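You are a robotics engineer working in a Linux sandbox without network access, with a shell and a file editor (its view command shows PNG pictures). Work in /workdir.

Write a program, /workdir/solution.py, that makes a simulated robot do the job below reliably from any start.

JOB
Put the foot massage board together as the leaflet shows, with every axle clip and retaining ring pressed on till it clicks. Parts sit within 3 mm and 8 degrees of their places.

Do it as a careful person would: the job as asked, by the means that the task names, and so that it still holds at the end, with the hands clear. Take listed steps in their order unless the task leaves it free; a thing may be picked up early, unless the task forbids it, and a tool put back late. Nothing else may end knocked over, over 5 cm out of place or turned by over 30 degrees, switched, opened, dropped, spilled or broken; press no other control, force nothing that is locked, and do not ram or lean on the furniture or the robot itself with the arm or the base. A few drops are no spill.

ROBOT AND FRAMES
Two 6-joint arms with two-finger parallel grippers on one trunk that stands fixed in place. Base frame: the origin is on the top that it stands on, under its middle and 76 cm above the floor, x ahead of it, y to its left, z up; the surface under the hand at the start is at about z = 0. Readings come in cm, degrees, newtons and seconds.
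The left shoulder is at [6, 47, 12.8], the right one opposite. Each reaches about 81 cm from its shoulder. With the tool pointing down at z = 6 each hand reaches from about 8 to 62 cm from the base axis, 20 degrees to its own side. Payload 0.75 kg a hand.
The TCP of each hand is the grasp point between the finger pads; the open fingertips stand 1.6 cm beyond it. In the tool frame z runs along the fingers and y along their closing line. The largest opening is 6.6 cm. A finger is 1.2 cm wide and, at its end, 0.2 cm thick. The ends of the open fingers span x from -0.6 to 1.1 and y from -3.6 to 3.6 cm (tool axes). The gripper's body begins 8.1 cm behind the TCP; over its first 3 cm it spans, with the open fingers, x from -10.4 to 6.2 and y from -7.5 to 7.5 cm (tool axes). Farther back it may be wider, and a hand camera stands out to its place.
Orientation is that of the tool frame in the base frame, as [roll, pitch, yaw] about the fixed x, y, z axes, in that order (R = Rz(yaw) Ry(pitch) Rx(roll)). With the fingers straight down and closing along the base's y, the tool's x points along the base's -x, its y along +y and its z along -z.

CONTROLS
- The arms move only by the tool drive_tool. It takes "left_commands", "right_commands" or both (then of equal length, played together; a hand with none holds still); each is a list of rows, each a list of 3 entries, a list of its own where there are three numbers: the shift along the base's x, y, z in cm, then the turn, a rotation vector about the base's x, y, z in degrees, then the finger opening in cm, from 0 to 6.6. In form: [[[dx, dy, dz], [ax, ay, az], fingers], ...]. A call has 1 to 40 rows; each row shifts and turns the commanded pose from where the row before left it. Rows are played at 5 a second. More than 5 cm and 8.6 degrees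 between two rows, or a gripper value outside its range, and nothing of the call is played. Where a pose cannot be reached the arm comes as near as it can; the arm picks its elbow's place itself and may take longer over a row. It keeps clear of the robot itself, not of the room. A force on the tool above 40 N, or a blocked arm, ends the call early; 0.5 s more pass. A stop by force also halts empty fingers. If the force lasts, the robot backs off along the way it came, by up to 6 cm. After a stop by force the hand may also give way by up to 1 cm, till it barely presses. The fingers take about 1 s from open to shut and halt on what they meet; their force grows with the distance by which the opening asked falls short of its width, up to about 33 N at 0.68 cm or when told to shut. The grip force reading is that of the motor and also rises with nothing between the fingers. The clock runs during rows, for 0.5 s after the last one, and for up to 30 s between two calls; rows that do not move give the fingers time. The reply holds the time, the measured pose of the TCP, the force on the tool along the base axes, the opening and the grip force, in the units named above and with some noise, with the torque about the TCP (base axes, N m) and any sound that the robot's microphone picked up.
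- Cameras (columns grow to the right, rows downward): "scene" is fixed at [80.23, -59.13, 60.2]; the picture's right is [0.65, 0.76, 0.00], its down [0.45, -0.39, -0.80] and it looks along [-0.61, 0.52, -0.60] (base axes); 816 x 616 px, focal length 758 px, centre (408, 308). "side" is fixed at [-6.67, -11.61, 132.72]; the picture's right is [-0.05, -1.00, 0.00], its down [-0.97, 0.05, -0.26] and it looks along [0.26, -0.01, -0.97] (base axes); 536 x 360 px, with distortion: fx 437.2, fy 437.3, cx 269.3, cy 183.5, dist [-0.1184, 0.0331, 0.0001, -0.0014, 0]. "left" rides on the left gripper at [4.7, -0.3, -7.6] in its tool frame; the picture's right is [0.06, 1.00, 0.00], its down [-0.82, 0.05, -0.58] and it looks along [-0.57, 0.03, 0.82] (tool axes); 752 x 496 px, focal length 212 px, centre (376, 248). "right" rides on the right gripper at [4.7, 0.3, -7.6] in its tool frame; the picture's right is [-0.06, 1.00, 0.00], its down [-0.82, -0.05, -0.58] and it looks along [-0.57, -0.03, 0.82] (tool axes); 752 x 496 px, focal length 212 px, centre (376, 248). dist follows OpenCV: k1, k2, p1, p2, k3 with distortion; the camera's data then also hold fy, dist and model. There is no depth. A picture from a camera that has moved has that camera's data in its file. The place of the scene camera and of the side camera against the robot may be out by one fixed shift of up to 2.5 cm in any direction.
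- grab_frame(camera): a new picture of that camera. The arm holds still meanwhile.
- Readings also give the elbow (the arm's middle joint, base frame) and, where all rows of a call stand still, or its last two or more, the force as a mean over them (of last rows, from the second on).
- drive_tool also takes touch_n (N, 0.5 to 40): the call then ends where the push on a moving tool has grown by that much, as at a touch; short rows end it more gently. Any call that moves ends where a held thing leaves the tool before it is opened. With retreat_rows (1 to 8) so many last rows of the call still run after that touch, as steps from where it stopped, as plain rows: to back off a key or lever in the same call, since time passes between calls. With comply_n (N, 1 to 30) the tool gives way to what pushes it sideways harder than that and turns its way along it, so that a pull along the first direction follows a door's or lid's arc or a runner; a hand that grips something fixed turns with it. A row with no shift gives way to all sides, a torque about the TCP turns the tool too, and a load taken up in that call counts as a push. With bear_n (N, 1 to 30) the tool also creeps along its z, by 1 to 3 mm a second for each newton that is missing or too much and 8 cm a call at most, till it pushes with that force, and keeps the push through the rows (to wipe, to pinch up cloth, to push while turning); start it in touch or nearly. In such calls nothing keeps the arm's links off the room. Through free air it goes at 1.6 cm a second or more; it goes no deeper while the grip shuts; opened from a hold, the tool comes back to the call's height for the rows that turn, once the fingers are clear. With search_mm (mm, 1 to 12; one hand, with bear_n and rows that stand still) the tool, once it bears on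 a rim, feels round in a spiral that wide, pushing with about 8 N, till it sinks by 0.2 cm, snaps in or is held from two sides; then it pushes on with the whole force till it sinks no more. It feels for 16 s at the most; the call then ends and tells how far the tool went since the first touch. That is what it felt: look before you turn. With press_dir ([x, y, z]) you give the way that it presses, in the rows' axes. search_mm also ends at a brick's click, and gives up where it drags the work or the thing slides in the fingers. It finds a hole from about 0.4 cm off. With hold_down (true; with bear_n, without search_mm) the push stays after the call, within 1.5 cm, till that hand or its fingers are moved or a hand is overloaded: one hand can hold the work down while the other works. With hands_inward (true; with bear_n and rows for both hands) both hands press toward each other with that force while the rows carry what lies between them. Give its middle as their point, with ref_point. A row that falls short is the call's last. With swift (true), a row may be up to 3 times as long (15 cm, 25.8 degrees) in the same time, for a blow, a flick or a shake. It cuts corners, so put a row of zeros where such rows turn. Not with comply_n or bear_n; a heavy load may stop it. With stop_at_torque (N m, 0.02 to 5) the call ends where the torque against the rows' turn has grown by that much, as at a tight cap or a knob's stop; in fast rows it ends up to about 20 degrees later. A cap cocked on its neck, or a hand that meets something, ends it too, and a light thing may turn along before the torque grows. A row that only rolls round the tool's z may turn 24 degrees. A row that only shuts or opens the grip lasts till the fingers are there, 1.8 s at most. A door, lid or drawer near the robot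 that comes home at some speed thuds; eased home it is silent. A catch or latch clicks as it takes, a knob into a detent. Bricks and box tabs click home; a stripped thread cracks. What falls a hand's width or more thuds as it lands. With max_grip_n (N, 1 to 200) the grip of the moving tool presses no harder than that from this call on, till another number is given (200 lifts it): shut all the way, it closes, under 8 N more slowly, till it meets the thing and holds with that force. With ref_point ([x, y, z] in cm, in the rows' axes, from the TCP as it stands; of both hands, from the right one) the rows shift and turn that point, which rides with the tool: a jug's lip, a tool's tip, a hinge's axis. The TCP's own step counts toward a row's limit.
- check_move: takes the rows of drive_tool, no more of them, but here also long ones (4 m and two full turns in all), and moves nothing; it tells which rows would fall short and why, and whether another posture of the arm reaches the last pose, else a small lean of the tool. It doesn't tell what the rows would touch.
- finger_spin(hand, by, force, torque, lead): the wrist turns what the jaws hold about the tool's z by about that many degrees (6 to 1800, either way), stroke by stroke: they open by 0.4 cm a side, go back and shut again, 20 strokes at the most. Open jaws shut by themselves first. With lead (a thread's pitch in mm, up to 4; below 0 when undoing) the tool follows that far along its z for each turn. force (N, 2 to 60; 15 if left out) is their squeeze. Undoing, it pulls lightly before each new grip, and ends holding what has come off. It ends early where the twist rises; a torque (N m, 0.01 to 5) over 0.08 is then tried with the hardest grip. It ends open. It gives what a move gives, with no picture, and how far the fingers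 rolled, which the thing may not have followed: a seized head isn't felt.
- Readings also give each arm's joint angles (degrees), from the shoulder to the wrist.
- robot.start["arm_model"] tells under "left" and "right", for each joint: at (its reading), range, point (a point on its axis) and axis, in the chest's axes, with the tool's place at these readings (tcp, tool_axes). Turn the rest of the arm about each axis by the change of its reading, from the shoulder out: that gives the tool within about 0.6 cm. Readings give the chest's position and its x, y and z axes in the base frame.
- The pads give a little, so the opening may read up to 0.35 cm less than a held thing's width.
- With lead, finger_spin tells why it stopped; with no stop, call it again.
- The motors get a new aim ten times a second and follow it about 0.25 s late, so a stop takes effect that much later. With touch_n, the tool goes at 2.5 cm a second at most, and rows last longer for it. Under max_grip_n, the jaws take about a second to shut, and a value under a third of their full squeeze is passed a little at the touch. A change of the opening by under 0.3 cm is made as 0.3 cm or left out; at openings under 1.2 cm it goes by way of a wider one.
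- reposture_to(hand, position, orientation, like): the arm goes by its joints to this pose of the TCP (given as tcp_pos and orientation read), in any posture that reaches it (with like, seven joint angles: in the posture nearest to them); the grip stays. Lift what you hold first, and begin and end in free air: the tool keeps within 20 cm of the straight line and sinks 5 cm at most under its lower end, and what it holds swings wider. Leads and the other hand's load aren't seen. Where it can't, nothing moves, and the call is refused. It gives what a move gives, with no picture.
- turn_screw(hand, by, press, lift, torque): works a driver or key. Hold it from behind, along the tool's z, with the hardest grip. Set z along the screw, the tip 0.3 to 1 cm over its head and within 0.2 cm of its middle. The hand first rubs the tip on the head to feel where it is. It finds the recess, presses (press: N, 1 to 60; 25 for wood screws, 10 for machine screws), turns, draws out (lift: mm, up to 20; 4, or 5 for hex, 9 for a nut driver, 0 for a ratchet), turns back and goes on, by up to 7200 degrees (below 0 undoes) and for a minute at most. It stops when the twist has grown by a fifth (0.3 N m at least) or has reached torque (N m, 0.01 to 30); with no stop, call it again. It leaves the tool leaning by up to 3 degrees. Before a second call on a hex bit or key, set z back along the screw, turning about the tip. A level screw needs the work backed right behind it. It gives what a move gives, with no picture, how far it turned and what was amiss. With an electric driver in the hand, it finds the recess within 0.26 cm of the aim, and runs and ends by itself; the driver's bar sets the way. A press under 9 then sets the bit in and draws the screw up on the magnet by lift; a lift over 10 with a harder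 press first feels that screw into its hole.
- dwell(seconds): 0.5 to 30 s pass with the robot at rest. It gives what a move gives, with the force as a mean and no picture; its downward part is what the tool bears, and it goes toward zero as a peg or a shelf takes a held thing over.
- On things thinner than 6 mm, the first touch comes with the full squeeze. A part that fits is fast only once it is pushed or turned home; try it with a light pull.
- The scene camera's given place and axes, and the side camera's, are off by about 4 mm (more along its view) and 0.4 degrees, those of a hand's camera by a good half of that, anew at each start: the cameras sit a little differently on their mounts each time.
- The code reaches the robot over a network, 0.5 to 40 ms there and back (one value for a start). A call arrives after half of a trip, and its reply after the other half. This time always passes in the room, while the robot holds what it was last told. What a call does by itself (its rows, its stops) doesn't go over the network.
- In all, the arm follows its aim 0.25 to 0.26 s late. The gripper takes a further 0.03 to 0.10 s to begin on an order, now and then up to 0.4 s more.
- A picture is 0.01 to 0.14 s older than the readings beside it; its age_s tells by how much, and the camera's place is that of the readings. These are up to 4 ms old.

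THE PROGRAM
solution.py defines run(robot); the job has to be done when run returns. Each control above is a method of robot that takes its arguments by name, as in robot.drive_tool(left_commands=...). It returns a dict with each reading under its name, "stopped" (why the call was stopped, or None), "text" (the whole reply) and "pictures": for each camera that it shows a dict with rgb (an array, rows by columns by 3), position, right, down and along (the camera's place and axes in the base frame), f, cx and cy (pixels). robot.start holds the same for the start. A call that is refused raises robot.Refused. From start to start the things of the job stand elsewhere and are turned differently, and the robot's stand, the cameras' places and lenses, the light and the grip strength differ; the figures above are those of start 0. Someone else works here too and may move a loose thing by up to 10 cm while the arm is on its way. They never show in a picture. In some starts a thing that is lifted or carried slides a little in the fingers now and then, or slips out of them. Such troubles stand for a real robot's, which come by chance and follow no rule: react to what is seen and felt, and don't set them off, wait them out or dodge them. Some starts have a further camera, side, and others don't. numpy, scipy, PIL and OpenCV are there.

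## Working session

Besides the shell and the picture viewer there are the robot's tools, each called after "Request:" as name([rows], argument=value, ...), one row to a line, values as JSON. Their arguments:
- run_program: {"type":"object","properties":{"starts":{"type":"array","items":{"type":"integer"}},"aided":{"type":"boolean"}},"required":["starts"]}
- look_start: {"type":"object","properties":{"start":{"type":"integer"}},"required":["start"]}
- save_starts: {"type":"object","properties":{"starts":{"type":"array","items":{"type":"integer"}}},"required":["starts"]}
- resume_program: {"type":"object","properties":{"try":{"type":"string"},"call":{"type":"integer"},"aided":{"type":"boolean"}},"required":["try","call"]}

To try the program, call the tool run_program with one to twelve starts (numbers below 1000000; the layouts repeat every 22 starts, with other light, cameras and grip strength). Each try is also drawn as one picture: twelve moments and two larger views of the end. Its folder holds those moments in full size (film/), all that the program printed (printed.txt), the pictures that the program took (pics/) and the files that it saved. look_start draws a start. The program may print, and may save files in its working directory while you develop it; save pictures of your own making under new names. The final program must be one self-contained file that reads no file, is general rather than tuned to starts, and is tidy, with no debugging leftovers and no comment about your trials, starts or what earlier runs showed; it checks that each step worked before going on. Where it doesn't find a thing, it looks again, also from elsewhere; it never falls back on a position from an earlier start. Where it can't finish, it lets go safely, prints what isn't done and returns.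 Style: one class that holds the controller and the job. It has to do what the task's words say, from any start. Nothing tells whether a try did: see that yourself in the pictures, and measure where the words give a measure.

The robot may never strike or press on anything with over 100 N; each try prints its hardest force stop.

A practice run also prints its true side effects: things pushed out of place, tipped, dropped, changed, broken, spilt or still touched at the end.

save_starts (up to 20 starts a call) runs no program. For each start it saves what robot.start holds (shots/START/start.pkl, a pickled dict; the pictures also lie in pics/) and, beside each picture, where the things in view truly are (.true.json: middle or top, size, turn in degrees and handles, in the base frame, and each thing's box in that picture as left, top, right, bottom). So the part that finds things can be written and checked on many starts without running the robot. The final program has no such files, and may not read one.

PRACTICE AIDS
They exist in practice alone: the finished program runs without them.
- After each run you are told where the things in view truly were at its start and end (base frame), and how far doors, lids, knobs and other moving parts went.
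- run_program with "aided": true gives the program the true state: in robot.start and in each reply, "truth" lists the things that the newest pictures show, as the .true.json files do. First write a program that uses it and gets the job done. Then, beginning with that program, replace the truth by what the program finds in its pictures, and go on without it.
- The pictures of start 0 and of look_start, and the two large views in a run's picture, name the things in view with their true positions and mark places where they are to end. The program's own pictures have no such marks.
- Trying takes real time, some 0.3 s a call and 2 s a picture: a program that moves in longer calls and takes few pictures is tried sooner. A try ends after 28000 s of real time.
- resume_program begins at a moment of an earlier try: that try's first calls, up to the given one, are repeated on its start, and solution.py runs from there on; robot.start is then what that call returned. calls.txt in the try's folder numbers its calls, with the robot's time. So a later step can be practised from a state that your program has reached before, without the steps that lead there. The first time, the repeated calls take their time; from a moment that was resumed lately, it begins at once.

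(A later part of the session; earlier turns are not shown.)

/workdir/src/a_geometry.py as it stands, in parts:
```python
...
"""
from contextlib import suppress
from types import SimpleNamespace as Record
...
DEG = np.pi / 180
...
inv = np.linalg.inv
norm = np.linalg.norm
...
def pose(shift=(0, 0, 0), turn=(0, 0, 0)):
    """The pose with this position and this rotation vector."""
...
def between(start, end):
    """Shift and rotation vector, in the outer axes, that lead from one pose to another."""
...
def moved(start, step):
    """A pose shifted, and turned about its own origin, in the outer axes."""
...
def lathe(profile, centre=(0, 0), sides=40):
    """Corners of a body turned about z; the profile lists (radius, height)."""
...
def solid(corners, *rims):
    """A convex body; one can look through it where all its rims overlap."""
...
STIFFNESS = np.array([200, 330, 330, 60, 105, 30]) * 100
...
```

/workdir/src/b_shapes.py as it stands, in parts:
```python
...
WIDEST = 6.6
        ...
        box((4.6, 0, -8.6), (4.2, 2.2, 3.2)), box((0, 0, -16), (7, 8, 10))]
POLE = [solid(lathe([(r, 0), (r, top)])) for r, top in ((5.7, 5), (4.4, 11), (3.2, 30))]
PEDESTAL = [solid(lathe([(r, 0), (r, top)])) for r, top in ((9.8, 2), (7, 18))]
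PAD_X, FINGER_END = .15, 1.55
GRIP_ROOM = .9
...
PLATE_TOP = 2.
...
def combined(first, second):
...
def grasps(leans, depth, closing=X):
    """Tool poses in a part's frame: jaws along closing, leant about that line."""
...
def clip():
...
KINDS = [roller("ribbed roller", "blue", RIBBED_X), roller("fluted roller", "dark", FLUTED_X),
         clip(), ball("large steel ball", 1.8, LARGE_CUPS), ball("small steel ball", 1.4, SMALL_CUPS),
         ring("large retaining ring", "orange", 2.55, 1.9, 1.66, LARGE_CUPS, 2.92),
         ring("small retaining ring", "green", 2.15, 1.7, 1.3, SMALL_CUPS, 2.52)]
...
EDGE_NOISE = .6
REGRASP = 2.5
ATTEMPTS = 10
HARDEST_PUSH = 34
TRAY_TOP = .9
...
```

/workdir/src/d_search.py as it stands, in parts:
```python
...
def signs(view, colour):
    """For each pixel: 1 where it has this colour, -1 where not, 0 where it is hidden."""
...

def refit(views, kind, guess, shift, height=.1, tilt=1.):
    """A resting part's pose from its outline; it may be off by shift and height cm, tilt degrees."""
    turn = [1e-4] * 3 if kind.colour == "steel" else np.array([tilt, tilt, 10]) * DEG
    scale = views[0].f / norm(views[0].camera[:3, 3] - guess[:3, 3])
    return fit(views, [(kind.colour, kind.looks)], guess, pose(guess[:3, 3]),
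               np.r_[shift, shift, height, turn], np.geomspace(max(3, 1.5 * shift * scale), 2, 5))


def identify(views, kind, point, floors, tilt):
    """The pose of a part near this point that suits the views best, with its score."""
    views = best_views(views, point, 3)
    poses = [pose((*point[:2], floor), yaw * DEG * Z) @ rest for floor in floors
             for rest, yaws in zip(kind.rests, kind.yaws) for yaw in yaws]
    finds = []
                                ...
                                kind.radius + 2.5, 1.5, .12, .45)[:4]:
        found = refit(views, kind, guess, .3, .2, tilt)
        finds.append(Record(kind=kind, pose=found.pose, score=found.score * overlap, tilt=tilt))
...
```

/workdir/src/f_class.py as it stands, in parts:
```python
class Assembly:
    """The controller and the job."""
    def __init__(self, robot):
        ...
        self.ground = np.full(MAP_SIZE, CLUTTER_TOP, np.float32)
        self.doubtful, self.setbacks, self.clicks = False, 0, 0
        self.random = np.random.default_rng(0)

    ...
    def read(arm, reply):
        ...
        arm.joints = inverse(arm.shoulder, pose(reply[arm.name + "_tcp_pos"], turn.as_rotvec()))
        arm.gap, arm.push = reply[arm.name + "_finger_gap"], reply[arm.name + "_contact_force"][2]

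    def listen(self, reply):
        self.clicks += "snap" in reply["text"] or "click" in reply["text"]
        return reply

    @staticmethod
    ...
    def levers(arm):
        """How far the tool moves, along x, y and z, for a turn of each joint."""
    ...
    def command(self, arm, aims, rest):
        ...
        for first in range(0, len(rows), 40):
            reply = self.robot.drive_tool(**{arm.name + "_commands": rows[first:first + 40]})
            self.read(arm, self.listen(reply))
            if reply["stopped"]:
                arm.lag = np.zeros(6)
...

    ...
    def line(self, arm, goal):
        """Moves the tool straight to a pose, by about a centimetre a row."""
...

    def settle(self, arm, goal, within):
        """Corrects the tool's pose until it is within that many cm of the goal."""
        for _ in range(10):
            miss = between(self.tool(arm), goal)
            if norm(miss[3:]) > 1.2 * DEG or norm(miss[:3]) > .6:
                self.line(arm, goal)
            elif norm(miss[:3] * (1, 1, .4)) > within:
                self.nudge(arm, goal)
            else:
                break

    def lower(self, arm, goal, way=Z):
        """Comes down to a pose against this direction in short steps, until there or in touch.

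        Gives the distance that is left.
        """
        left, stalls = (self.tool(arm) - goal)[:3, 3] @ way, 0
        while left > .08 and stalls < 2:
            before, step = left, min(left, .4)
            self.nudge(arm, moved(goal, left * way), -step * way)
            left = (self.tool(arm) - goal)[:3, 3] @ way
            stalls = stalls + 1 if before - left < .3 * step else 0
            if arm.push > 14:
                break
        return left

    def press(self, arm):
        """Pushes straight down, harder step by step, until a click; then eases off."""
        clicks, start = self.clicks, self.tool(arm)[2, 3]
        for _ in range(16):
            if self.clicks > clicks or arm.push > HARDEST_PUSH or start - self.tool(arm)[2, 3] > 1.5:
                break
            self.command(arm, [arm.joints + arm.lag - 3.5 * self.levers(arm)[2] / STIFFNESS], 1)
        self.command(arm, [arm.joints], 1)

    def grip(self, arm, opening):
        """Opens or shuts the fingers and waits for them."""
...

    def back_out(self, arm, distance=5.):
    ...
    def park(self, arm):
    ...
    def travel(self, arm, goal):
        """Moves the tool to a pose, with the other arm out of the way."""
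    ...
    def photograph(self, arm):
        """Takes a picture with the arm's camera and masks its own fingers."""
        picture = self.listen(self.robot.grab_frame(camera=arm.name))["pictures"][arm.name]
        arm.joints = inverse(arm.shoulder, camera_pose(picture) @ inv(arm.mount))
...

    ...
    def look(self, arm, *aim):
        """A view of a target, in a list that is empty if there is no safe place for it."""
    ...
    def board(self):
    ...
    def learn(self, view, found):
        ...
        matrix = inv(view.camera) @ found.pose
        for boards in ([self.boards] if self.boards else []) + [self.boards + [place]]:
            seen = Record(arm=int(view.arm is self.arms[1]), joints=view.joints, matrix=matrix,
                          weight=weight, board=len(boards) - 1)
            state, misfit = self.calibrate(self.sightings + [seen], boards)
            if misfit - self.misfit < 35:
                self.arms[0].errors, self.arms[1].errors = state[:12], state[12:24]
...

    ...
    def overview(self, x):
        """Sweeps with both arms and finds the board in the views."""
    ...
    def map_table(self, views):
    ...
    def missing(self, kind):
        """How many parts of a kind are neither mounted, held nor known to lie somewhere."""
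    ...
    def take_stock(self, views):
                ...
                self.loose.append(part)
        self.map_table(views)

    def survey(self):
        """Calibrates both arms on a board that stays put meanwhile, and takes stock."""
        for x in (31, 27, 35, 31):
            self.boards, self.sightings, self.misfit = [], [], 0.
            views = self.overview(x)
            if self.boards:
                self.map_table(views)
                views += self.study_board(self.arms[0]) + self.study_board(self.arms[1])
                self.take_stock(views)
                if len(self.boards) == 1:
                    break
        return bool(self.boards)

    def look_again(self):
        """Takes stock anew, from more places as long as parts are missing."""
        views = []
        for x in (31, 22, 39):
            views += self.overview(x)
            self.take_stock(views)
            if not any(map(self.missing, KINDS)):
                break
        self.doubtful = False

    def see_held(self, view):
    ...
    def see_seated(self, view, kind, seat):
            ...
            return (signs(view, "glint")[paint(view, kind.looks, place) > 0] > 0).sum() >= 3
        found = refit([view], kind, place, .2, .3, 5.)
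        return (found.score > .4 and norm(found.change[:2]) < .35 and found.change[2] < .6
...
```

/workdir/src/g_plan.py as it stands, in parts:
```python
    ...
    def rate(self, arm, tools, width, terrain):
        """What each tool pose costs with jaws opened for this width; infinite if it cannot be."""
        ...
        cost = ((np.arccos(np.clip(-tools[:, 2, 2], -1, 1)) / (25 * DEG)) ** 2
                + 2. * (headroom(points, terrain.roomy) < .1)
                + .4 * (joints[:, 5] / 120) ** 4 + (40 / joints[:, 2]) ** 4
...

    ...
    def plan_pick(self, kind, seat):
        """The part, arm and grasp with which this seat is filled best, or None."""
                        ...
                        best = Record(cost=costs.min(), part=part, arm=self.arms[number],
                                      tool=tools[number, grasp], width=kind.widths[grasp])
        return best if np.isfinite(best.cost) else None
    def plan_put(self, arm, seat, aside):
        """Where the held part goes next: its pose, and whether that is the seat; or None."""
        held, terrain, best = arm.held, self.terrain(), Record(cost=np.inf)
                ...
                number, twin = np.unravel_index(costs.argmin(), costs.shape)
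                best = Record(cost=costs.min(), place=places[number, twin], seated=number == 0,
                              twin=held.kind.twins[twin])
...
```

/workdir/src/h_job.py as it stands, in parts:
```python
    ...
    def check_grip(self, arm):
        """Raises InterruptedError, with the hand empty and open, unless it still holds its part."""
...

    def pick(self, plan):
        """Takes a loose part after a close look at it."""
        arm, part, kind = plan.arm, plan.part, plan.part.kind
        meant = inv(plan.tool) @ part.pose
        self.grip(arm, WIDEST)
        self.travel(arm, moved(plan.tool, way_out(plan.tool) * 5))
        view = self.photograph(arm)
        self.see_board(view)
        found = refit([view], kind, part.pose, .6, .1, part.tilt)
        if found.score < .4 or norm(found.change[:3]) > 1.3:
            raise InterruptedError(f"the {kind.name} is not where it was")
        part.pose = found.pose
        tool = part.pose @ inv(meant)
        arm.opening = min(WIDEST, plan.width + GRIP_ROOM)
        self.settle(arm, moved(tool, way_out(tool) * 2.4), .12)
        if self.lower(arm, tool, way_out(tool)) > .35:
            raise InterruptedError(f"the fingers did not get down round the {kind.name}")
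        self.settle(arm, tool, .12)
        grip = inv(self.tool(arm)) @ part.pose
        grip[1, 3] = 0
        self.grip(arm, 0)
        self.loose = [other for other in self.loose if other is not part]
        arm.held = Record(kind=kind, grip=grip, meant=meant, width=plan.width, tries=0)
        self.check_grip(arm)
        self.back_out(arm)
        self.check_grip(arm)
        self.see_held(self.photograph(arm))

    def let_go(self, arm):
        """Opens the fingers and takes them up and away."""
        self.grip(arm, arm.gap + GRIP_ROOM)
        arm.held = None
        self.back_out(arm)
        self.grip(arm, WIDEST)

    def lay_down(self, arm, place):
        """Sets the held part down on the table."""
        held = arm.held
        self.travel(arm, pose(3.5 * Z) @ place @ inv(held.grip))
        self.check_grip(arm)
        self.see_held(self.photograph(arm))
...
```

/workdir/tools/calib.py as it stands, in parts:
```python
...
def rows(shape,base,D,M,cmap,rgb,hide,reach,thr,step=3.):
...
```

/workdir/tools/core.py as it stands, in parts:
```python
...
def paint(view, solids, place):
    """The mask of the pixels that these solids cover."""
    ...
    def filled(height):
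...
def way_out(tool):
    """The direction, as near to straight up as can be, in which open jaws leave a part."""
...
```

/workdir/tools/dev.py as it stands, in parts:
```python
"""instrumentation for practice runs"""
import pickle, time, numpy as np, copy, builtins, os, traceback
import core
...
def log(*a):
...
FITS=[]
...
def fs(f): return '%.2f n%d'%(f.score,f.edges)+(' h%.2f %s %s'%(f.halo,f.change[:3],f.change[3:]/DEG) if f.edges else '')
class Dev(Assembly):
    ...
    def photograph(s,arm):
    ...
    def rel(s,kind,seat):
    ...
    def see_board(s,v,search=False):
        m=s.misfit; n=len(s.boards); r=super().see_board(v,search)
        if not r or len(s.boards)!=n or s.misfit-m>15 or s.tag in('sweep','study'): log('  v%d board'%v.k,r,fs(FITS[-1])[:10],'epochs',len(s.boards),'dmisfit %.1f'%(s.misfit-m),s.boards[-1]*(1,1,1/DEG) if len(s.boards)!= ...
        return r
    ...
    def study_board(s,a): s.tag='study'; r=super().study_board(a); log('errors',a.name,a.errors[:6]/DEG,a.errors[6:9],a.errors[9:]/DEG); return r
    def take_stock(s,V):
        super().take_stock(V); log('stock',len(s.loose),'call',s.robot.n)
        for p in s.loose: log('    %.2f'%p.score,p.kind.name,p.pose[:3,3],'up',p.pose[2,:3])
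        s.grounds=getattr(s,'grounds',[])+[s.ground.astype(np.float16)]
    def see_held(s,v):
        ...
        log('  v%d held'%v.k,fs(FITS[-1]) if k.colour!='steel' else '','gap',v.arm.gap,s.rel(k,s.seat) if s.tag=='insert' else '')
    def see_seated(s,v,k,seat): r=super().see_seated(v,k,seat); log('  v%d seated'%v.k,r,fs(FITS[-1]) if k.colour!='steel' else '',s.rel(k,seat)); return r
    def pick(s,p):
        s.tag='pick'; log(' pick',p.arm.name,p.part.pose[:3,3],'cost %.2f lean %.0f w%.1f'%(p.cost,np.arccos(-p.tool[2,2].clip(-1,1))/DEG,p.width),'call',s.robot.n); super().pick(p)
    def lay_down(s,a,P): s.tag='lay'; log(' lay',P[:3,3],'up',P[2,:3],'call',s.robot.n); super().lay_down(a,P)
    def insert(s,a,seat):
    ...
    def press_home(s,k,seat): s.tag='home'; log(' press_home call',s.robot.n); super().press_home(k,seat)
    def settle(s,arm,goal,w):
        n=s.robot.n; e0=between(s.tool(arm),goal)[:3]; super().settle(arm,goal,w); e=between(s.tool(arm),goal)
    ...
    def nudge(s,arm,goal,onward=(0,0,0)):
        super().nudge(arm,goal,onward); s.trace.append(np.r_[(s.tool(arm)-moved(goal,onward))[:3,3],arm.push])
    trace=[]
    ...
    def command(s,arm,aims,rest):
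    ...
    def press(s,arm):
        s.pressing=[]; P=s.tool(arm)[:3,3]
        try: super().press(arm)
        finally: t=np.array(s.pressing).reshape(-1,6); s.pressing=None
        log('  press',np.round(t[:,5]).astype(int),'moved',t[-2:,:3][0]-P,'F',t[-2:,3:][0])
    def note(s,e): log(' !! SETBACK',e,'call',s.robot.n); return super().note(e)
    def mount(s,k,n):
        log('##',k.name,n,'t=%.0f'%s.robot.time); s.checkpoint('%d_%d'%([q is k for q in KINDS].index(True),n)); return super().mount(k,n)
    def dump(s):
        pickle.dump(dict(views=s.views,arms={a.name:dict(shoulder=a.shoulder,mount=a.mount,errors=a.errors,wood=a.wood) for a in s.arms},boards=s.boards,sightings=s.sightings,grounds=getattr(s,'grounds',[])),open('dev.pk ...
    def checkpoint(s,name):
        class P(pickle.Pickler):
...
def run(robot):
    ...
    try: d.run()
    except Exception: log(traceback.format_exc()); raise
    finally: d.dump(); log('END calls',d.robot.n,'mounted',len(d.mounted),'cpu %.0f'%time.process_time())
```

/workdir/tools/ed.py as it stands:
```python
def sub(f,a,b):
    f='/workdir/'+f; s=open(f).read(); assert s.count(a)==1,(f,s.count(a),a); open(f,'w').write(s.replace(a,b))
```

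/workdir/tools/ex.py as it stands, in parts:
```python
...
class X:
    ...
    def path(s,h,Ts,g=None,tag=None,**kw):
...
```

```bash
cd /workdir && python - <<'E'
import sys; sys.path.insert(0,'tools')
from ed import sub
sub('src/b_shapes.py','''for r, top in ((5.7, 5), (4.4, 11), (3.2, 30))]
PEDESTAL = [solid(lathe([(r, 0), (r, top)])) for r, top in ((9.8, 2), (7, 18))]''','''for r, top in ((5.7, 5), (4.8, 30))]
PEDESTAL = [solid(lathe([(9.8, 0), (9.8, 19)]))]''')
sub('src/b_shapes.py','REGRASP = 2.5','REGRASP = 4.')
sub('src/b_shapes.py','HARDEST_PUSH = 34','HARDEST_PUSH = 35')
sub('src/g_plan.py','+ 2. * (headroom','+ 1.5 * (headroom')
sub('src/g_plan.py','''                                      tool=tools[number, grasp], width=kind.widths[grasp])''','''                                      tool=tools[number, grasp], grasp=grasp)''')
sub('src/g_plan.py','''        """Where the held part goes next: its pose, and whether that is the seat; or None."""''','''        """Where the held part goes next, as which twin, and whether that is the seat; or None."""''')
sub('src/g_plan.py','place=places[number, twin], seated','place=outlook.places[number], seated')
sub('src/d_search.py','''def refit(views, kind, guess, shift, height=.1, tilt=1.):
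    """A resting part's pose from its outline; it may be off by shift and height cm, tilt degrees."""
''','''def refit(views, kind, guess, shift, tilt):
    """A resting part's pose from its outline; it may be off by about shift cm and tilt degrees."""
''')
sub('src/d_search.py','np.r_[shift, shift, height, turn]','np.r_[shift, shift, .04 + .02 * tilt, turn]')
sub('src/d_search.py','refit(views, kind, guess, .3, .2, tilt)','refit(views, kind, guess, .3, tilt)')
sub('src/f_class.py','refit([view], kind, place, .2, .3, 5.)','refit([view], kind, place, .2, 8.)')
sub('src/f_class.py','self.doubtful, self.setbacks, self.clicks = False, 0, 0','self.doubtful, self.clicked, self.setbacks = False, False, 0')
sub('src/f_class.py','''        arm.gap, arm.push = reply[arm.name + "_finger_gap"], reply[arm.name + "_contact_force"][2]

    def listen(self, reply):
        self.clicks += "snap" in reply["text"] or "click" in reply["text"]
        return reply
''','''        arm.gap, arm.force = reply[arm.name + "_finger_gap"], reply[arm.name + "_contact_force"]

    def call(self, control, **arguments):
        """Uses one of the robot's controls and listens for a click meanwhile."""
        try:
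            reply = getattr(self.robot, control)(**arguments)
        except self.robot.Refused as refusal:
            raise InterruptedError(str(refusal)) from refusal
        self.clicked |= re.search(r"heard:.*(snap|click)", reply["text"]) is not None
        return reply
''')
sub('src/a_geometry.py','from contextlib import suppress','import re\nfrom contextlib import suppress')
sub('src/f_class.py','''            reply = self.robot.drive_tool(**{arm.name + "_commands": rows[first:first + 40]})
            self.read(arm, self.listen(reply))
''','''            reply = self.call("drive_tool", **{arm.name + "_commands": rows[first:first + 40]})
            self.read(arm, reply)
''')
sub('src/f_class.py','self.listen(self.robot.grab_frame(camera=arm.name))["pictures"]','self.call("grab_frame", camera=arm.name)["pictures"]')
s=open('src/f_class.py').read()
a=s.index('    def settle('); b=s.index('    def grip(')
s=s[:a]+'''    def settle(self, arm, goal, within):
        """Brings the tool to within that many cm sideways of a pose, and about to its height."""
        miss = between(self.tool(arm), goal)
        if norm(miss[:3]) > .6 or norm(miss[3:]) > 1.2 * DEG:
            self.line(arm, goal)
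        for _ in range(6):
            miss = (self.tool(arm) - goal)[:3, 3]
            if norm(miss[:2]) < within and abs(miss[2]) < .4:
                break
            self.nudge(arm, moved(goal, np.clip(miss[2] - .1, -.25, .2) * Z))

    def lower(self, arm, goal, way=Z):
        """Comes down to a pose against this direction in short steps, until there or in touch.

        Gives the distance that is left.
        """
        left, stalls = (self.tool(arm) - goal)[:3, 3] @ way, 0
        while left > .08 and stalls < 2 and not self.clicked:
            before, step = left, min(left, .4)
            self.nudge(arm, moved(goal, left * way), -step * way)
            left = (self.tool(arm) - goal)[:3, 3] @ way
            stalls = stalls + 1 if before - left < .3 * step else 0
            if arm.force[2] > 14:
                break
        return left

    def press(self, arm):
        """Pushes straight down, harder step by step, until a click; then eases off."""
        start = self.tool(arm)[2, 3]
        for _ in range(16):
            if self.clicked or norm(arm.force) > HARDEST_PUSH or start - self.tool(arm)[2, 3] > 1.5:
                break
            self.command(arm, [arm.joints + arm.lag - 3.5 * self.levers(arm)[2] / STIFFNESS], 1)
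        self.command(arm, [arm.joints], 1)

'''+s[b:]
s=s.replace('''        for boards in ([self.boards] if self.boards else []) + [self.boards + [place]]:
''','''        for boards, allowed in [(self.boards, 14)] * bool(self.boards) + [(self.boards + [place], 35)]:
''').replace('if misfit - self.misfit < 35:','if misfit - self.misfit < allowed:')
a=s.index('    def survey('); b=s.index('    def look_again(')
s=s[:a]+'''    def survey(self):
        """Calibrates both arms on the board, which has to stay put meanwhile, and takes stock."""
        self.boards, self.sightings, self.misfit = [], [], 0.
        views = self.overview(SWEEPS[self.setbacks % len(SWEEPS)])
        if not self.boards:
            raise InterruptedError("the board was not found")
        self.map_table(views)
        self.take_stock(views + self.study_board(self.arms[0]) + self.study_board(self.arms[1]))
        return len(self.sightings) > 2 * len(self.boards) + 8

'''+s[b:]
s=s.replace('for x in (31, 22, 39):','for x in SWEEPS:')
s=s.replace('''        """Takes stock anew, from more places as long as parts are missing."""''','''        """Takes stock anew, from more places as long as parts are missing."""''')
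s=s.replace('''            if not any(map(self.missing, KINDS)):
                break
        self.doubtful = False
''','''            if not any(map(self.missing, KINDS)):
                break
''')
s=s.replace('''        self.map_table(views)

    def survey''','''        self.map_table(views)
        self.doubtful = False

    def survey''')
s=s.replace('''        """Calibrates both arms on the board, which has to stay put meanwhile, and takes stock."""''','''        """Calibrates both arms on the board and takes stock; true if there were views enough."""''')
open('src/f_class.py','w').write(s)
sub('src/b_shapes.py','ATTEMPTS = 10','ATTEMPTS = 10\nSWEEPS = (31, 24, 38)')

s=open('src/h_job.py').read()
a=s.index('    def pick(')
s=s[:a]+'''    def pick(self, plan):
        """Takes a loose part after a close look at it."""
        arm, part, kind = plan.arm, plan.part, plan.part.kind
        width, meant = kind.widths[plan.grasp], inv(kind.grasps[plan.grasp])
        self.grip(arm, WIDEST)
        self.travel(arm, moved(plan.tool, way_out(plan.tool) * 5))
        view = self.photograph(arm)
        self.see_board(view)
        found = refit([view], kind, part.pose, .6, part.tilt)
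        if found.score < .4 or norm(found.change[:3]) > 1.3:
            raise InterruptedError(f"the {kind.name} is not where it was")
        tool = found.pose @ inv(part.pose) @ plan.tool
        arm.opening = min(WIDEST, width + GRIP_ROOM)
        self.settle(arm, moved(tool, way_out(tool) * 2.4), .12)
        if self.lower(arm, tool, way_out(tool)) > .35:
            raise InterruptedError(f"the fingers did not get down round the {kind.name}")
        self.loose = [other for other in self.loose if other is not part]
        arm.held = Record(kind=kind, grip=meant, meant=meant, width=width, tries=0)
        self.grip(arm, 0)
        arm.held.grip = inv(self.tool(arm)) @ tool @ meant
        arm.held.grip[1, 3] = 0
        self.check_grip(arm)
        self.back_out(arm)
        self.check_grip(arm)
        self.see_held(self.photograph(arm))

    def let_go(self, arm):
        """Opens the fingers and takes them up and away."""
        arm.held = None
        self.grip(arm, arm.gap + GRIP_ROOM)
        self.back_out(arm)
        self.grip(arm, WIDEST)

    def lay_down(self, arm, plan):
        """Sets the held part down on the table."""
        held, place = arm.held, plan.place @ plan.twin
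        self.travel(arm, pose(3.5 * Z) @ place @ inv(held.grip))
        self.check_grip(arm)
        self.see_held(self.photograph(arm))
        tool = place @ inv(held.grip)
        self.settle(arm, pose(1.2 * Z) @ tool, .15)
        if self.lower(arm, pose(-.1 * Z) @ tool) > .8:
            raise InterruptedError(f"the {held.kind.name} did not get down to the table")
        lying = moved(plan.place, (self.tool(arm) @ held.grip - place)[:3, 3] * (1, 1, 0))
        self.loose.append(Record(kind=held.kind, pose=lying, tilt=held.kind.tips))
        self.let_go(arm)

    def insert(self, arm, seat):
        """Lines the held part up over its seat, lowers it, presses it home and lets it go."""
        held, kind = arm.held, arm.held.kind
        tool = self.board @ seat @ inv(held.grip)
        self.travel(arm, pose((kind.entry + 2.8) * Z) @ tool)
        for lift, within in ((kind.entry + .6, .15), (kind.entry, .07)):
            self.check_grip(arm)
            view = self.photograph(arm)
            if not self.see_board(view):
                self.find_board(arm)
                raise InterruptedError("the board is not where it was")
            self.see_held(view)
            before, tool = tool, view.board @ seat @ inv(held.grip)
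            if norm((tool - before)[:3, 3]) > 1.5:
                raise InterruptedError(f"the {kind.name} is not over its seat")
            self.settle(arm, pose(lift * Z) @ tool, within)
        held.tries += 1
        if self.lower(arm, pose(kind.drop * Z) @ tool) > .8 and not self.clicked:
            raise InterruptedError(f"the {kind.name} did not go down into its seat")
        if kind.clicks:
            self.press(arm)
            if not self.clicked and held.tries == 1:
                raise InterruptedError(f"the {kind.name} did not click")
        self.let_go(arm)

    def find_board(self, arm):
        """Looks for the board from above, round where it was."""
        middle = self.board[:3, 3] + PLATE_TOP * Z
        return any(self.see_board(view, search=True) for shift in (0 * X, 8 * Y, -8 * Y, -8 * X, 8 * X)
                   for view in self.look(arm, middle + shift, 28))

    def press_home(self, kind, seat):
        """Presses with the fingertips on a part that sits loosely on its seat."""
        tips = grasps((0, 10, -10, 20, -20, 30, -30), FINGER_END)
        tips, terrain = combined(seat @ pose(kind.top * Z) @ kind.twins, tips), self.terrain()
        costs = np.array([self.rate(arm, pose(.3 * Z) @ self.board @ tips, kind.press_gap, terrain)
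                          for arm in self.arms])
        if np.isinf(costs.min()):
            raise InterruptedError(f"the {kind.name} is out of reach")
        number, best = np.unravel_index(costs.argmin(), costs.shape)
        arm = self.arms[number]
        self.travel(arm, pose(4 * Z) @ self.board @ tips[best])
        view = self.photograph(arm)
        if not self.see_board(view):
            raise InterruptedError("the board is not where it was")
        tool = view.board @ tips[best]
        self.grip(arm, kind.press_gap)
        self.settle(arm, pose(1.2 * Z) @ tool, .07)
        self.lower(arm, tool)
        self.press(arm)
        self.back_out(arm)
        self.grip(arm, WIDEST)

    def recover(self):
        """Takes the hands up after a step that went wrong, but never a part that has clicked on."""
        self.setbacks += 1
        for arm in self.arms:
            if arm.held and self.clicked:
                arm.held = None
            with suppress(InterruptedError):
                if not arm.parked:
                    self.grip(arm, 0 if arm.held else arm.gap + GRIP_ROOM)
                    self.back_out(arm, 4)
            with suppress(InterruptedError):
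                if arm.held:
                    self.check_grip(arm)
        self.doubtful |= not self.holder() and not self.clicked

    def holder(self):
        return next((arm for arm in self.arms if arm.held), None)

    # ------------------------------------------------------------ the job

    def advance(self, kind, seat):
        """Takes the next step towards filling a seat; true once it is filled."""
        if self.clicked:
            return True
        if not self.holder():
            if self.doubtful or not any(part.kind is kind for part in self.loose):
                self.look_again()
            plan = self.plan_pick(kind, seat)
            if plan is None:
                raise InterruptedError(f"no {kind.name} is in sight and in reach")
            self.pick(plan)
        arm = self.holder()
        plan = self.plan_put(arm, seat, aside=arm.held.tries >= 2) or self.plan_put(arm, seat, False)
        if plan is None:
            raise InterruptedError(f"there is no way to put the {kind.name} down")
        if not plan.seated:
            self.lay_down(arm, plan)
            return False
        self.insert(arm, seat @ plan.twin)
        if not self.clicked and not self.see_seated(self.photograph(arm), kind, seat):
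            raise InterruptedError(f"the {kind.name} does not sit in its seat")
        for _ in range(3):
            if kind.clicks and not self.clicked:
                self.press_home(kind, seat)
        if kind.clicks and not self.clicked:
            raise InterruptedError(f"the {kind.name} did not click")
        return True

    def withdraw(self):
        """Sets down what is still held and parks both arms."""
        arm = self.holder()
        plan = arm and self.setbacks < 2 and self.plan_put(arm, arm.held.kind.seats[0], aside=True)
        if plan:
            self.lay_down(arm, plan)
        elif arm:
            self.lower(arm, moved(self.tool(arm), -self.tool(arm)[2, 3] * Z))
            self.let_go(arm)
        for arm in self.arms:
            self.park(arm)
        return True

    def persist(self, step, *arguments):
        """Repeats a step until it reports success; gives the reason if it never does."""
        self.setbacks, self.clicked, reason = 0, False, "it took too many attempts"
        for _ in range(ATTEMPTS):
            try:
                if step(*arguments):
                    return None
            except InterruptedError as error:
                reason = str(error)
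                self.recover()
        return reason

    def run(self):
        steps = [(kind, number) for kind in KINDS for number in range(len(kind.seats))]
        reason = None if self.boards else self.persist(self.survey)
        for kind, number in steps[len(self.mounted):]:
            reason = reason or self.persist(self.advance, kind, kind.seats[number])
            if not reason:
                self.mounted.append((kind, number))
        self.persist(self.withdraw)
        if reason:
            print(f"Not done ({reason}):", ", ".join(kind.name for kind, _ in steps[len(self.mounted):]))


def run(robot):
    Assembly(robot).run()
'''
open('src/h_job.py','w').write(s)
sub('tools/dev.py',"/DEG,p.width),'call'","/DEG,p.part.kind.widths[p.grasp]),'call'")
sub('tools/dev.py',"def lay_down(s,a,P): s.tag='lay'; log(' lay',P[:3,3],'up',P[2,:3],'call',s.robot.n); super().lay_down(a,P)","def lay_down(s,a,p): P=p.place; s.tag='lay'; log(' lay',P[:3,3],'up',P[2,:3],'call',s.robot.n); super().lay_down(a,p)")
sub('tools/dev.py',"[:3,3],arm.push])","[:3,3],arm.force[2]])")
sub('tools/dev.py',"""    def note(s,e): log(' !! SETBACK',e,'call',s.robot.n); return super().note(e)
    def mount(s,k,n):
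        log('##',k.name,n,'t=%.0f'%s.robot.time); s.checkpoint('%d_%d'%([q is k for q in KINDS].index(True),n)); return super().mount(k,n)
""","""    def recover(s):
        log(' !! SETBACK',str(sys.exc_info()[1])[:90],'call',s.robot.n); s.total=getattr(s,'total',0)+1
        if s.total>LIMIT: raise SystemError('dev limit')
        super().recover()
    def persist(s,step,*a):
        if a:
            k=a[0]; n=sum(q is k for q,_ in s.mounted); log('##',k.name,n,'t=%.0f'%s.robot.time); s.checkpoint('%d_%d'%([q is k for q in KINDS].index(True),n))
        return super().persist(step,*a)
""")
sub('tools/dev.py',"import pickle, time,","LIMIT=8\nimport sys, pickle, time,")
sub('tools/dev.py',"fs(FITS[-1]) if k.colour!='steel' else '',s.rel(k,seat))","fs(FITS[-1]) if k.colour!='steel' else 'glint %d'%(signs(v,'glint')[paint(v,k.looks,getattr(v,'board',s.board)@seat)>0]>0).sum(),s.rel(k,seat))")
sub('tools/dev.py',"""        try: super().press(arm)
        finally: t=np.array(s.pressing).reshape(-1,6); s.pressing=None
        log('  press',np.round(t[:,5]).astype(int),'moved',t[-2:,:3][0]-P,'F',t[-2:,3:][0])""","""        try: super().press(arm)
        finally:
            t=np.array(s.pressing).reshape(-1,6); s.pressing=None
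            if len(t): log('  press',np.round(t[:,5]).astype(int),'moved',t[-2:,:3][0]-P,'F',t[-2:,3:][0])""")
sub('tools/dev.py',"or s.tag in('sweep','study'): log","or False: log")
sub('tools/dev.py',"if not r or len(s.boards)!=n or","if (not r and s.tag not in('sweep','pick')) or len(s.boards)!=n or")
sub('tools/dev.py',"s.misfit-m>15","s.misfit-m>9")
sub('tools/dev.py',"""    def take_stock(s,V):
        super().take_stock(V); log('stock',len(s.loose),'call',s.robot.n)
        for p in s.loose: log('    %.2f'%p.score,p.kind.name,p.pose[:3,3],'up',p.pose[2,:3])
""","""    def take_stock(s,V):
        super().take_stock(V); log('stock',len(s.loose),'missing',sum(map(s.missing,KINDS)),'call',s.robot.n,'sightings',len(s.sightings),'epochs',len(s.boards))
        for p in s.loose: log('    %.2f'%p.score,p.kind.name,p.pose[:3,3],'up',p.pose[2,:3])
""")
sub('tools/dev.py',"    except Exception: log(traceback.format_exc()); raise","    except SystemError: log('dev limit')\n    except Exception: log(traceback.format_exc()); raise")
E
./build.sh && cp devsol.py solution.py && cat > sh.sh <<'E'
#!/bin/sh
# short view of a log
for r in "$@"; do d=$(ls -d /workdir/runs/$r* | tail -1); echo "=== $d"; grep -v "^    0\.\|^   ck" $d/log.txt | cut -c1-170; done
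E
cat > br.sh <<'E'
#!/bin/sh
# troubles only
for r in "$@"; do d=$(ls -d /workdir/runs/$r* | tail -1); echo "=== $d"; grep "!!\|END\|^stock\|out of reach\|stopped\|lay \|press_home\|Error\|dev limit\|seated False\|thud" $d/log.txt | cut -c1-150 | head -${N:-25}; done
E
chmod +x sh.sh br.sh
```

```text
(no output)
```

Request:
run_program(starts=[8,14], aided=true)

```text
start 8: the program ran to its end; ended at 1098 s after 781 calls; force stops 1, the hardest at 40 N; side effects: none; picture: runs/017_start8/film.png
truly, at the start (base frame, cm): massage board middle [30.3, -12.0, 2.4], turned -92.0 degrees; ribbed roller middle [32.0, 9.1, 2.8], turned -90.0 degrees; fluted roller middle [32.0, 17.1, 2.8], turned -90.0 degrees; large steel ball middle [21.1, -32.8, 2.7], turned -81.0 degrees; large steel ball middle [21.0, -45.2, 2.7], turned -90.0 degrees; small steel ball middle [21.0, -39.0, 2.3], turned -90.0 degrees; small steel ball middle [28.5, -39.0, 2.3], turned -90.0 degrees; axle clip middle [21.5, 19.6, 1.8], turned 0.0 degrees; axle clip middle [21.5, 15.2, 1.8], turned 0.0 degrees; axle clip middle [21.5, 10.8, 1.8], turned 0.0 degrees; axle clip middle [20.8, 5.9, 1.6], turned -65.0 degrees; large retaining ring middle [28.5, -33.4, 1.8], turned -90.0 degrees; large retaining ring middle [35.9, -42.1, 1.8], turned 178.0 degrees; small retaining ring middle [37.5, -31.2, 1.7], turned -89.0 degrees; small retaining ring middle [27.7, -45.0, 1.7], turned -90.0 degrees; shorts middle [48.9, 55.9, 1.0], its own corners (two of the hem, then the upper outer ends) [[22.7, 65.6, 0.2], [27.7, 42.5, 0.2], [74.2, 48.8, 1.4], [68.7, 68.6, 0.2]], the middle of its top edge [72.2, 57.0, 0.6], 49% lying open
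truly, at the end (base frame, cm): massage board middle [30.2, -12.1, 2.4], turned -91.0 degrees; ribbed roller middle [30.5, -2.1, 4.1], turned -91.0 degrees; fluted roller middle [30.3, -8.5, 4.1], turned -91.0 degrees; large steel ball middle [33.8, -15.7, 3.8], turned -80.0 degrees; large steel ball middle [26.4, -22.2, 3.8], turned -87.0 degrees; small steel ball middle [26.5, -15.7, 3.4], turned -75.0 degrees; small steel ball middle [33.8, -22.3, 3.4], turned -103.0 degrees; axle clip middle [35.8, -2.1, 4.4], turned -90.0 degrees; axle clip middle [25.0, -2.0, 4.4], turned -91.0 degrees; axle clip middle [35.7, -8.6, 4.4], turned -91.0 degrees; axle clip middle [24.9, -8.5, 4.4], turned 91.0 degrees; large retaining ring middle [26.4, -22.2, 3.9], turned -20.0 degrees; large retaining ring middle [33.9, -15.7, 3.9], turned -138.0 degrees; small retaining ring middle [26.5, -15.6, 3.5], turned -87.0 degrees; small retaining ring middle [33.8, -22.3, 3.5], turned -56.0 degrees; table box left latch middle [28.7, -52.7, 11.9], turned to 148.0 degrees (shut 0.0, open 150.0)
truly, parts that move: table box left latch turns from 0 (shut) to 150 (open) degrees: 148 at the start, 148 to 148 on the way, 148 at the end

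start 14: the program ran to its end; ended at 803 s after 568 calls; force stops 0; side effects: none; picture: runs/017_start14/film.png
truly, at the start (base frame, cm): massage board middle [30.3, -9.8, 2.4], turned 179.0 degrees; ribbed roller middle [37.1, 14.4, 2.8], turned -88.0 degrees; fluted roller middle [36.8, 22.4, 2.8], turned -88.0 degrees; large steel ball middle [26.0, -27.8, 2.7], turned -90.0 degrees; large steel ball middle [26.0, -40.2, 2.7], turned -90.0 degrees; small steel ball middle [26.0, -34.0, 2.3], turned -90.0 degrees; small steel ball middle [33.5, -34.0, 2.3], turned -90.0 degrees; axle clip middle [26.2, 24.5, 1.8], turned 2.0 degrees; axle clip middle [26.4, 20.1, 1.8], turned 2.0 degrees; axle clip middle [26.6, 15.7, 1.8], turned 2.0 degrees; axle clip middle [26.7, 11.3, 1.8], turned 2.0 degrees; large retaining ring middle [33.5, -28.4, 1.8], turned -90.0 degrees; large retaining ring middle [44.4, -41.4, 1.5], turned 38.0 degrees; small retaining ring middle [42.5, -27.6, 1.7], turned -125.0 degrees; small retaining ring middle [32.7, -40.0, 1.7], turned -90.0 degrees; table box left latch middle [33.7, -47.7, 11.9], turned to 148.0 degrees (shut 0.0, open 150.0)
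truly, at the end (base frame, cm): massage board middle [30.3, -9.7, 2.4], turned 180.0 degrees; ribbed roller middle [40.3, -9.9, 4.1], turned 180.0 degrees; fluted roller middle [33.8, -9.7, 4.1], turned 180.0 degrees; large steel ball middle [26.6, -13.4, 3.8], turned -77.0 degrees; large steel ball middle [20.1, -6.0, 3.8], turned -90.0 degrees; small steel ball middle [26.7, -6.0, 3.4], turned -60.0 degrees; small steel ball middle [20.1, -13.4, 3.4], turned -61.0 degrees; axle clip middle [33.8, -15.1, 4.4], turned 0.0 degrees; axle clip middle [33.8, -4.3, 4.4], turned -1.0 degrees; axle clip middle [40.3, -4.4, 4.4], turned 0.0 degrees; axle clip middle [40.3, -15.2, 4.4], turned -1.0 degrees; large retaining ring middle [26.7, -13.4, 3.9], turned -45.0 degrees; large retaining ring middle [20.1, -6.0, 3.9], turned 50.0 degrees; small retaining ring middle [26.7, -6.0, 3.5], turned -108.0 degrees; small retaining ring middle [20.1, -13.4, 3.5], turned -49.0 degrees; table box left latch middle [33.7, -47.7, 11.9], turned to 148.0 degrees (shut 0.0, open 150.0)
truly, parts that move: table box left latch turns from 0 (shut) to 150 (open) degrees: 148 at the start, 148 to 148 on the way, 148 at the end
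```

```bash
cd /workdir; ./br.sh 017_start8 017_start14; grep -h "press \|seated" runs/017_start*/log.txt | cut -c1-150; cp tools/core.py solution.py; mkdir -p versions; cp tools/core.py versions/v1.py
```

```text
=== /workdir/runs/017_start8
stock 14 missing 0 call 64 sightings 30 epochs 1
 !! SETBACK the axle clip did not go down into its seat call 187
  v50 seated False 1.00 n110 h-0.75 [-0.15 -0.04  0.06] [-1.82 12.99  0.5 ] TRUE [ 0.08 -0.05  0.13] yaw 1 tilt 0
 !! SETBACK the axle clip does not sit in its seat call 219
stock 11 missing 0 call 258 sightings 62 epochs 2
   [call 336] stopped in row 2 (right hand): the force on the tool passed its limit at 40 N (the readings are from after the stop); the commanded pose
 !! SETBACK stopped in row 2 (right hand): the force on the tool passed its limit at 40 N (the reading call 336
 press_home call 365
 press_home call 384
 press_home call 405
 !! SETBACK the axle clip did not click call 427
stock 10 missing 0 call 468 sightings 88 epochs 2
 !! SETBACK the axle clip did not go down into its seat call 530
 !! SETBACK the axle clip did not go down into its seat call 540
END calls 781 mounted 14 cpu 57
=== /workdir/runs/017_start14
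stock 14 missing 0 call 64 sightings 30 epochs 1
 lay [17.    5.    1.85] up [0. 0. 1.] call 79
 lay [17.    5.    0.83] up [0. 0. 1.] call 254
END calls 568 mounted 14 cpu 28
  v37 seated True 0.66 n137 h-0.28 [ 0.03 -0.04 -0.02] [3.03 2.37 0.05] TRUE [-0.    0.03  0.  ] yaw 0 tilt 90
  v42 seated True 0.80 n192 h0.31 [ 0.02  0.03 -0.01] [0.84 4.08 0.09] TRUE [ 0.   -0.06  0.  ] yaw 0 tilt 90
  press [14 12  1] moved [-0.   -0.06 -0.08] F [-1.2 -1.4 12.1]
  press [ 2  3 -3  2  6  9 14 10 11 15 15 17 24  1] moved [-0.12  0.26 -0.14] F [ 14.5 -19.9  24.5]
  press [21  9] moved [-0.04 -0.04 -0.12] F [-0.3 -0.3 21.4]
  press [ 5  5  4  8  9  6 13 15 20 19  2] moved [-0.08  0.03 -0.12] F [ 13.  -25.6  19. ]
  v66 seated True glint 220 TRUE [0.1 0.1 0. ] yaw -77 tilt 4
  v71 seated True glint 248 TRUE [0. 0. 0.] yaw -90 tilt 7
  v76 seated True glint 77 TRUE [ 0.  -0.1  0. ] yaw -60 tilt 9
  v81 seated True glint 50 TRUE [0. 0. 0.] yaw -60 tilt 8
  press [19  6] moved [-0.06 -0.05 -0.1 ] F [-4.5 -2.3 19.1]
  press [0] moved [-0.01 -0.    0.01] F [-0.2 -2.6  0.5]
  press [17 16 15 15  6] moved [-0.08 -0.11 -0.39] F [ 1.7  7.9 14.7]
  press [16 13  8] moved [-0.02  0.02 -0.11] F [ 0.6  7.2 13.4]
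  v34 seated True 0.70 n153 h-0.56 [-0.07 -0.03 -0.08] [-8.6  -2.27  0.1 ] TRUE [-0.   -0.15  0.  ] yaw 0 tilt 90
  v39 seated True 0.81 n199 h-0.06 [ 0.   -0.05 -0.06] [-2.64  0.67 -0.09] TRUE [-0.   -0.02  0.  ] yaw 0 tilt 90
  press [11 16  6] moved [-0.08  0.   -0.08] F [  6.5 -19.4  16.1]
  press [21 20 22 25 28 27 31 34 11] moved [-0.02  0.02 -0.06] F [ 0.3 -8.7 34.3]
  v50 seated False 1.00 n110 h-0.75 [-0.15 -0.04  0.06] [-1.82 12.99  0.5 ] TRUE [ 0.08 -0.05  0.13] yaw 1 tilt 0
  press [15 17 19 19  4] moved [-0.05 -0.01 -0.11] F [-0.5  4.2 18.7]
  press [15 18 17 20 24 27 30 32 29 32] moved [ 0.   -0.02 -0.03] F [-0.4  2.4 29.2]
  press [13 16 18 20 23 25 25 28 31 37  5] moved [ 0.03 -0.04 -0.05] F [ 2.1  8.5 37.2]
  v79 seated True 0.91 n100 h0.33 [-0.04 -0.06 -0.15] [-4.53  1.17 -1.59] TRUE [ 0.01 -0.02  0.13] yaw -1 tilt 0
  press [16 16 18 22 26 25 28 34  7] moved [-0.01 -0.02 -0.1 ] F [10.6 10.4 33.9]
  press [13 16 17 21 24 26 30 34  3] moved [-0.03 -0.02 -0.02] F [ 7.8 11.6 34.1]
  press [14 16 20 15 20 25 30 30 27 37  2] moved [-0.02 -0.   -0.01] F [ 4.4  6.6 36.9]
  press [ 6  8 16 17 -7] moved [ 0.05  0.   -0.17] F [ 6.4  7.1 17.2]
  press [17 19 21 24 25 28  6] moved [-0.02  0.02 -0.26] F [-3.7  4.3 27.9]
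  v117 seated True glint 175 TRUE [-0.06 -0.04  0.  ] yaw 11 tilt 27
  v122 seated True glint 272 TRUE [-0.04  0.08  0.  ] yaw 4 tilt 29
  v127 seated True glint 101 TRUE [-0.03 -0.04  0.  ] yaw 16 tilt 4
  v132 seated True glint 88 TRUE [-0.16  0.08  0.  ] yaw -12 tilt 4
  press [16  1] moved [-0.02 -0.03 -0.1 ] F [ 0.4  1.7 16.5]
  press [16 17 21  5] moved [-0.03  0.   -0.11] F [ 3.4  5.9 21.1]
  press [15 10] moved [ 0.02 -0.05 -0.08] F [-2.1 -4.4 14.6]
  press [19  8] moved [-0.02  0.03 -0.15] F [ 2.2  5.4 18.8]
```

Request:
run_program(starts=[45])

```text
start 45: the program ran to its end; ended at 753 s after 520 calls; force stops 0; side effects: none; picture: runs/018_start45/film.png
truly, at the start (base frame, cm): massage board middle [26.6, -13.2, 2.4], turned 88.0 degrees; ribbed roller middle [30.7, 8.7, 2.8], turned -89.0 degrees; fluted roller middle [30.5, 16.7, 2.8], turned -89.0 degrees; large steel ball middle [21.0, -32.8, 2.7], turned -90.0 degrees; large steel ball middle [21.0, -45.2, 2.7], turned -90.0 degrees; small steel ball middle [21.0, -39.0, 2.3], turned -90.0 degrees; small steel ball middle [28.5, -39.0, 2.3], turned -90.0 degrees; axle clip middle [20.0, 19.0, 1.8], turned 1.0 degrees; axle clip middle [20.1, 14.6, 1.8], turned 1.0 degrees; axle clip middle [20.2, 10.2, 1.8], turned 1.0 degrees; axle clip middle [20.3, 5.8, 1.8], turned 1.0 degrees; large retaining ring middle [28.5, -33.4, 1.8], turned -90.0 degrees; large retaining ring middle [35.5, -44.6, 1.8], turned -90.0 degrees; small retaining ring middle [37.0, -37.6, 1.7], turned -13.0 degrees; small retaining ring middle [27.7, -45.0, 1.7], turned -90.0 degrees; shorts middle [48.9, 55.9, 1.0], its own corners (two of the hem, then the upper outer ends) [[22.7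, 65.6, 0.2], [27.7, 42.5, 0.2], [74.2, 48.8, 1.4], [68.7, 68.6, 0.2]], the middle of its top edge [72.2, 56.9, 0.6], 49% lying open
truly, at the end (base frame, cm): massage board middle [20.5, -12.6, 2.4], turned 87.0 degrees; ribbed roller middle [20.1, -22.6, 4.1], turned -93.0 degrees; fluted roller middle [20.3, -16.1, 4.1], turned -93.0 degrees; large steel ball middle [17.0, -8.8, 3.8], turned -63.0 degrees; large steel ball middle [24.7, -2.6, 3.8], turned -72.0 degrees; small steel ball middle [17.4, -2.2, 3.4], turned -18.0 degrees; small steel ball middle [24.4, -9.2, 3.4], turned -79.0 degrees; axle clip middle [25.7, -16.4, 4.4], turned -93.0 degrees; axle clip middle [15.0, -15.8, 4.4], turned -93.0 degrees; axle clip middle [25.4, -22.9, 4.4], turned 86.0 degrees; axle clip middle [14.6, -22.3, 4.4], turned -93.0 degrees; large retaining ring middle [17.0, -8.8, 3.9], turned 176.0 degrees; large retaining ring middle [24.8, -2.6, 3.9], turned -133.0 degrees; small retaining ring middle [24.4, -9.2, 3.5], turned 76.0 degrees; small retaining ring middle [17.4, -2.2, 3.5], turned -112.0 degrees; table box left latch middle [28.7, -52.7, 11.9], turned to 148.0 degrees (shut 0.0, open 150.0)
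truly, parts that move: table box left latch turns from 0 (shut) to 150 (open) degrees: 148 at the start, 148 to 148 on the way, 148 at the end
```

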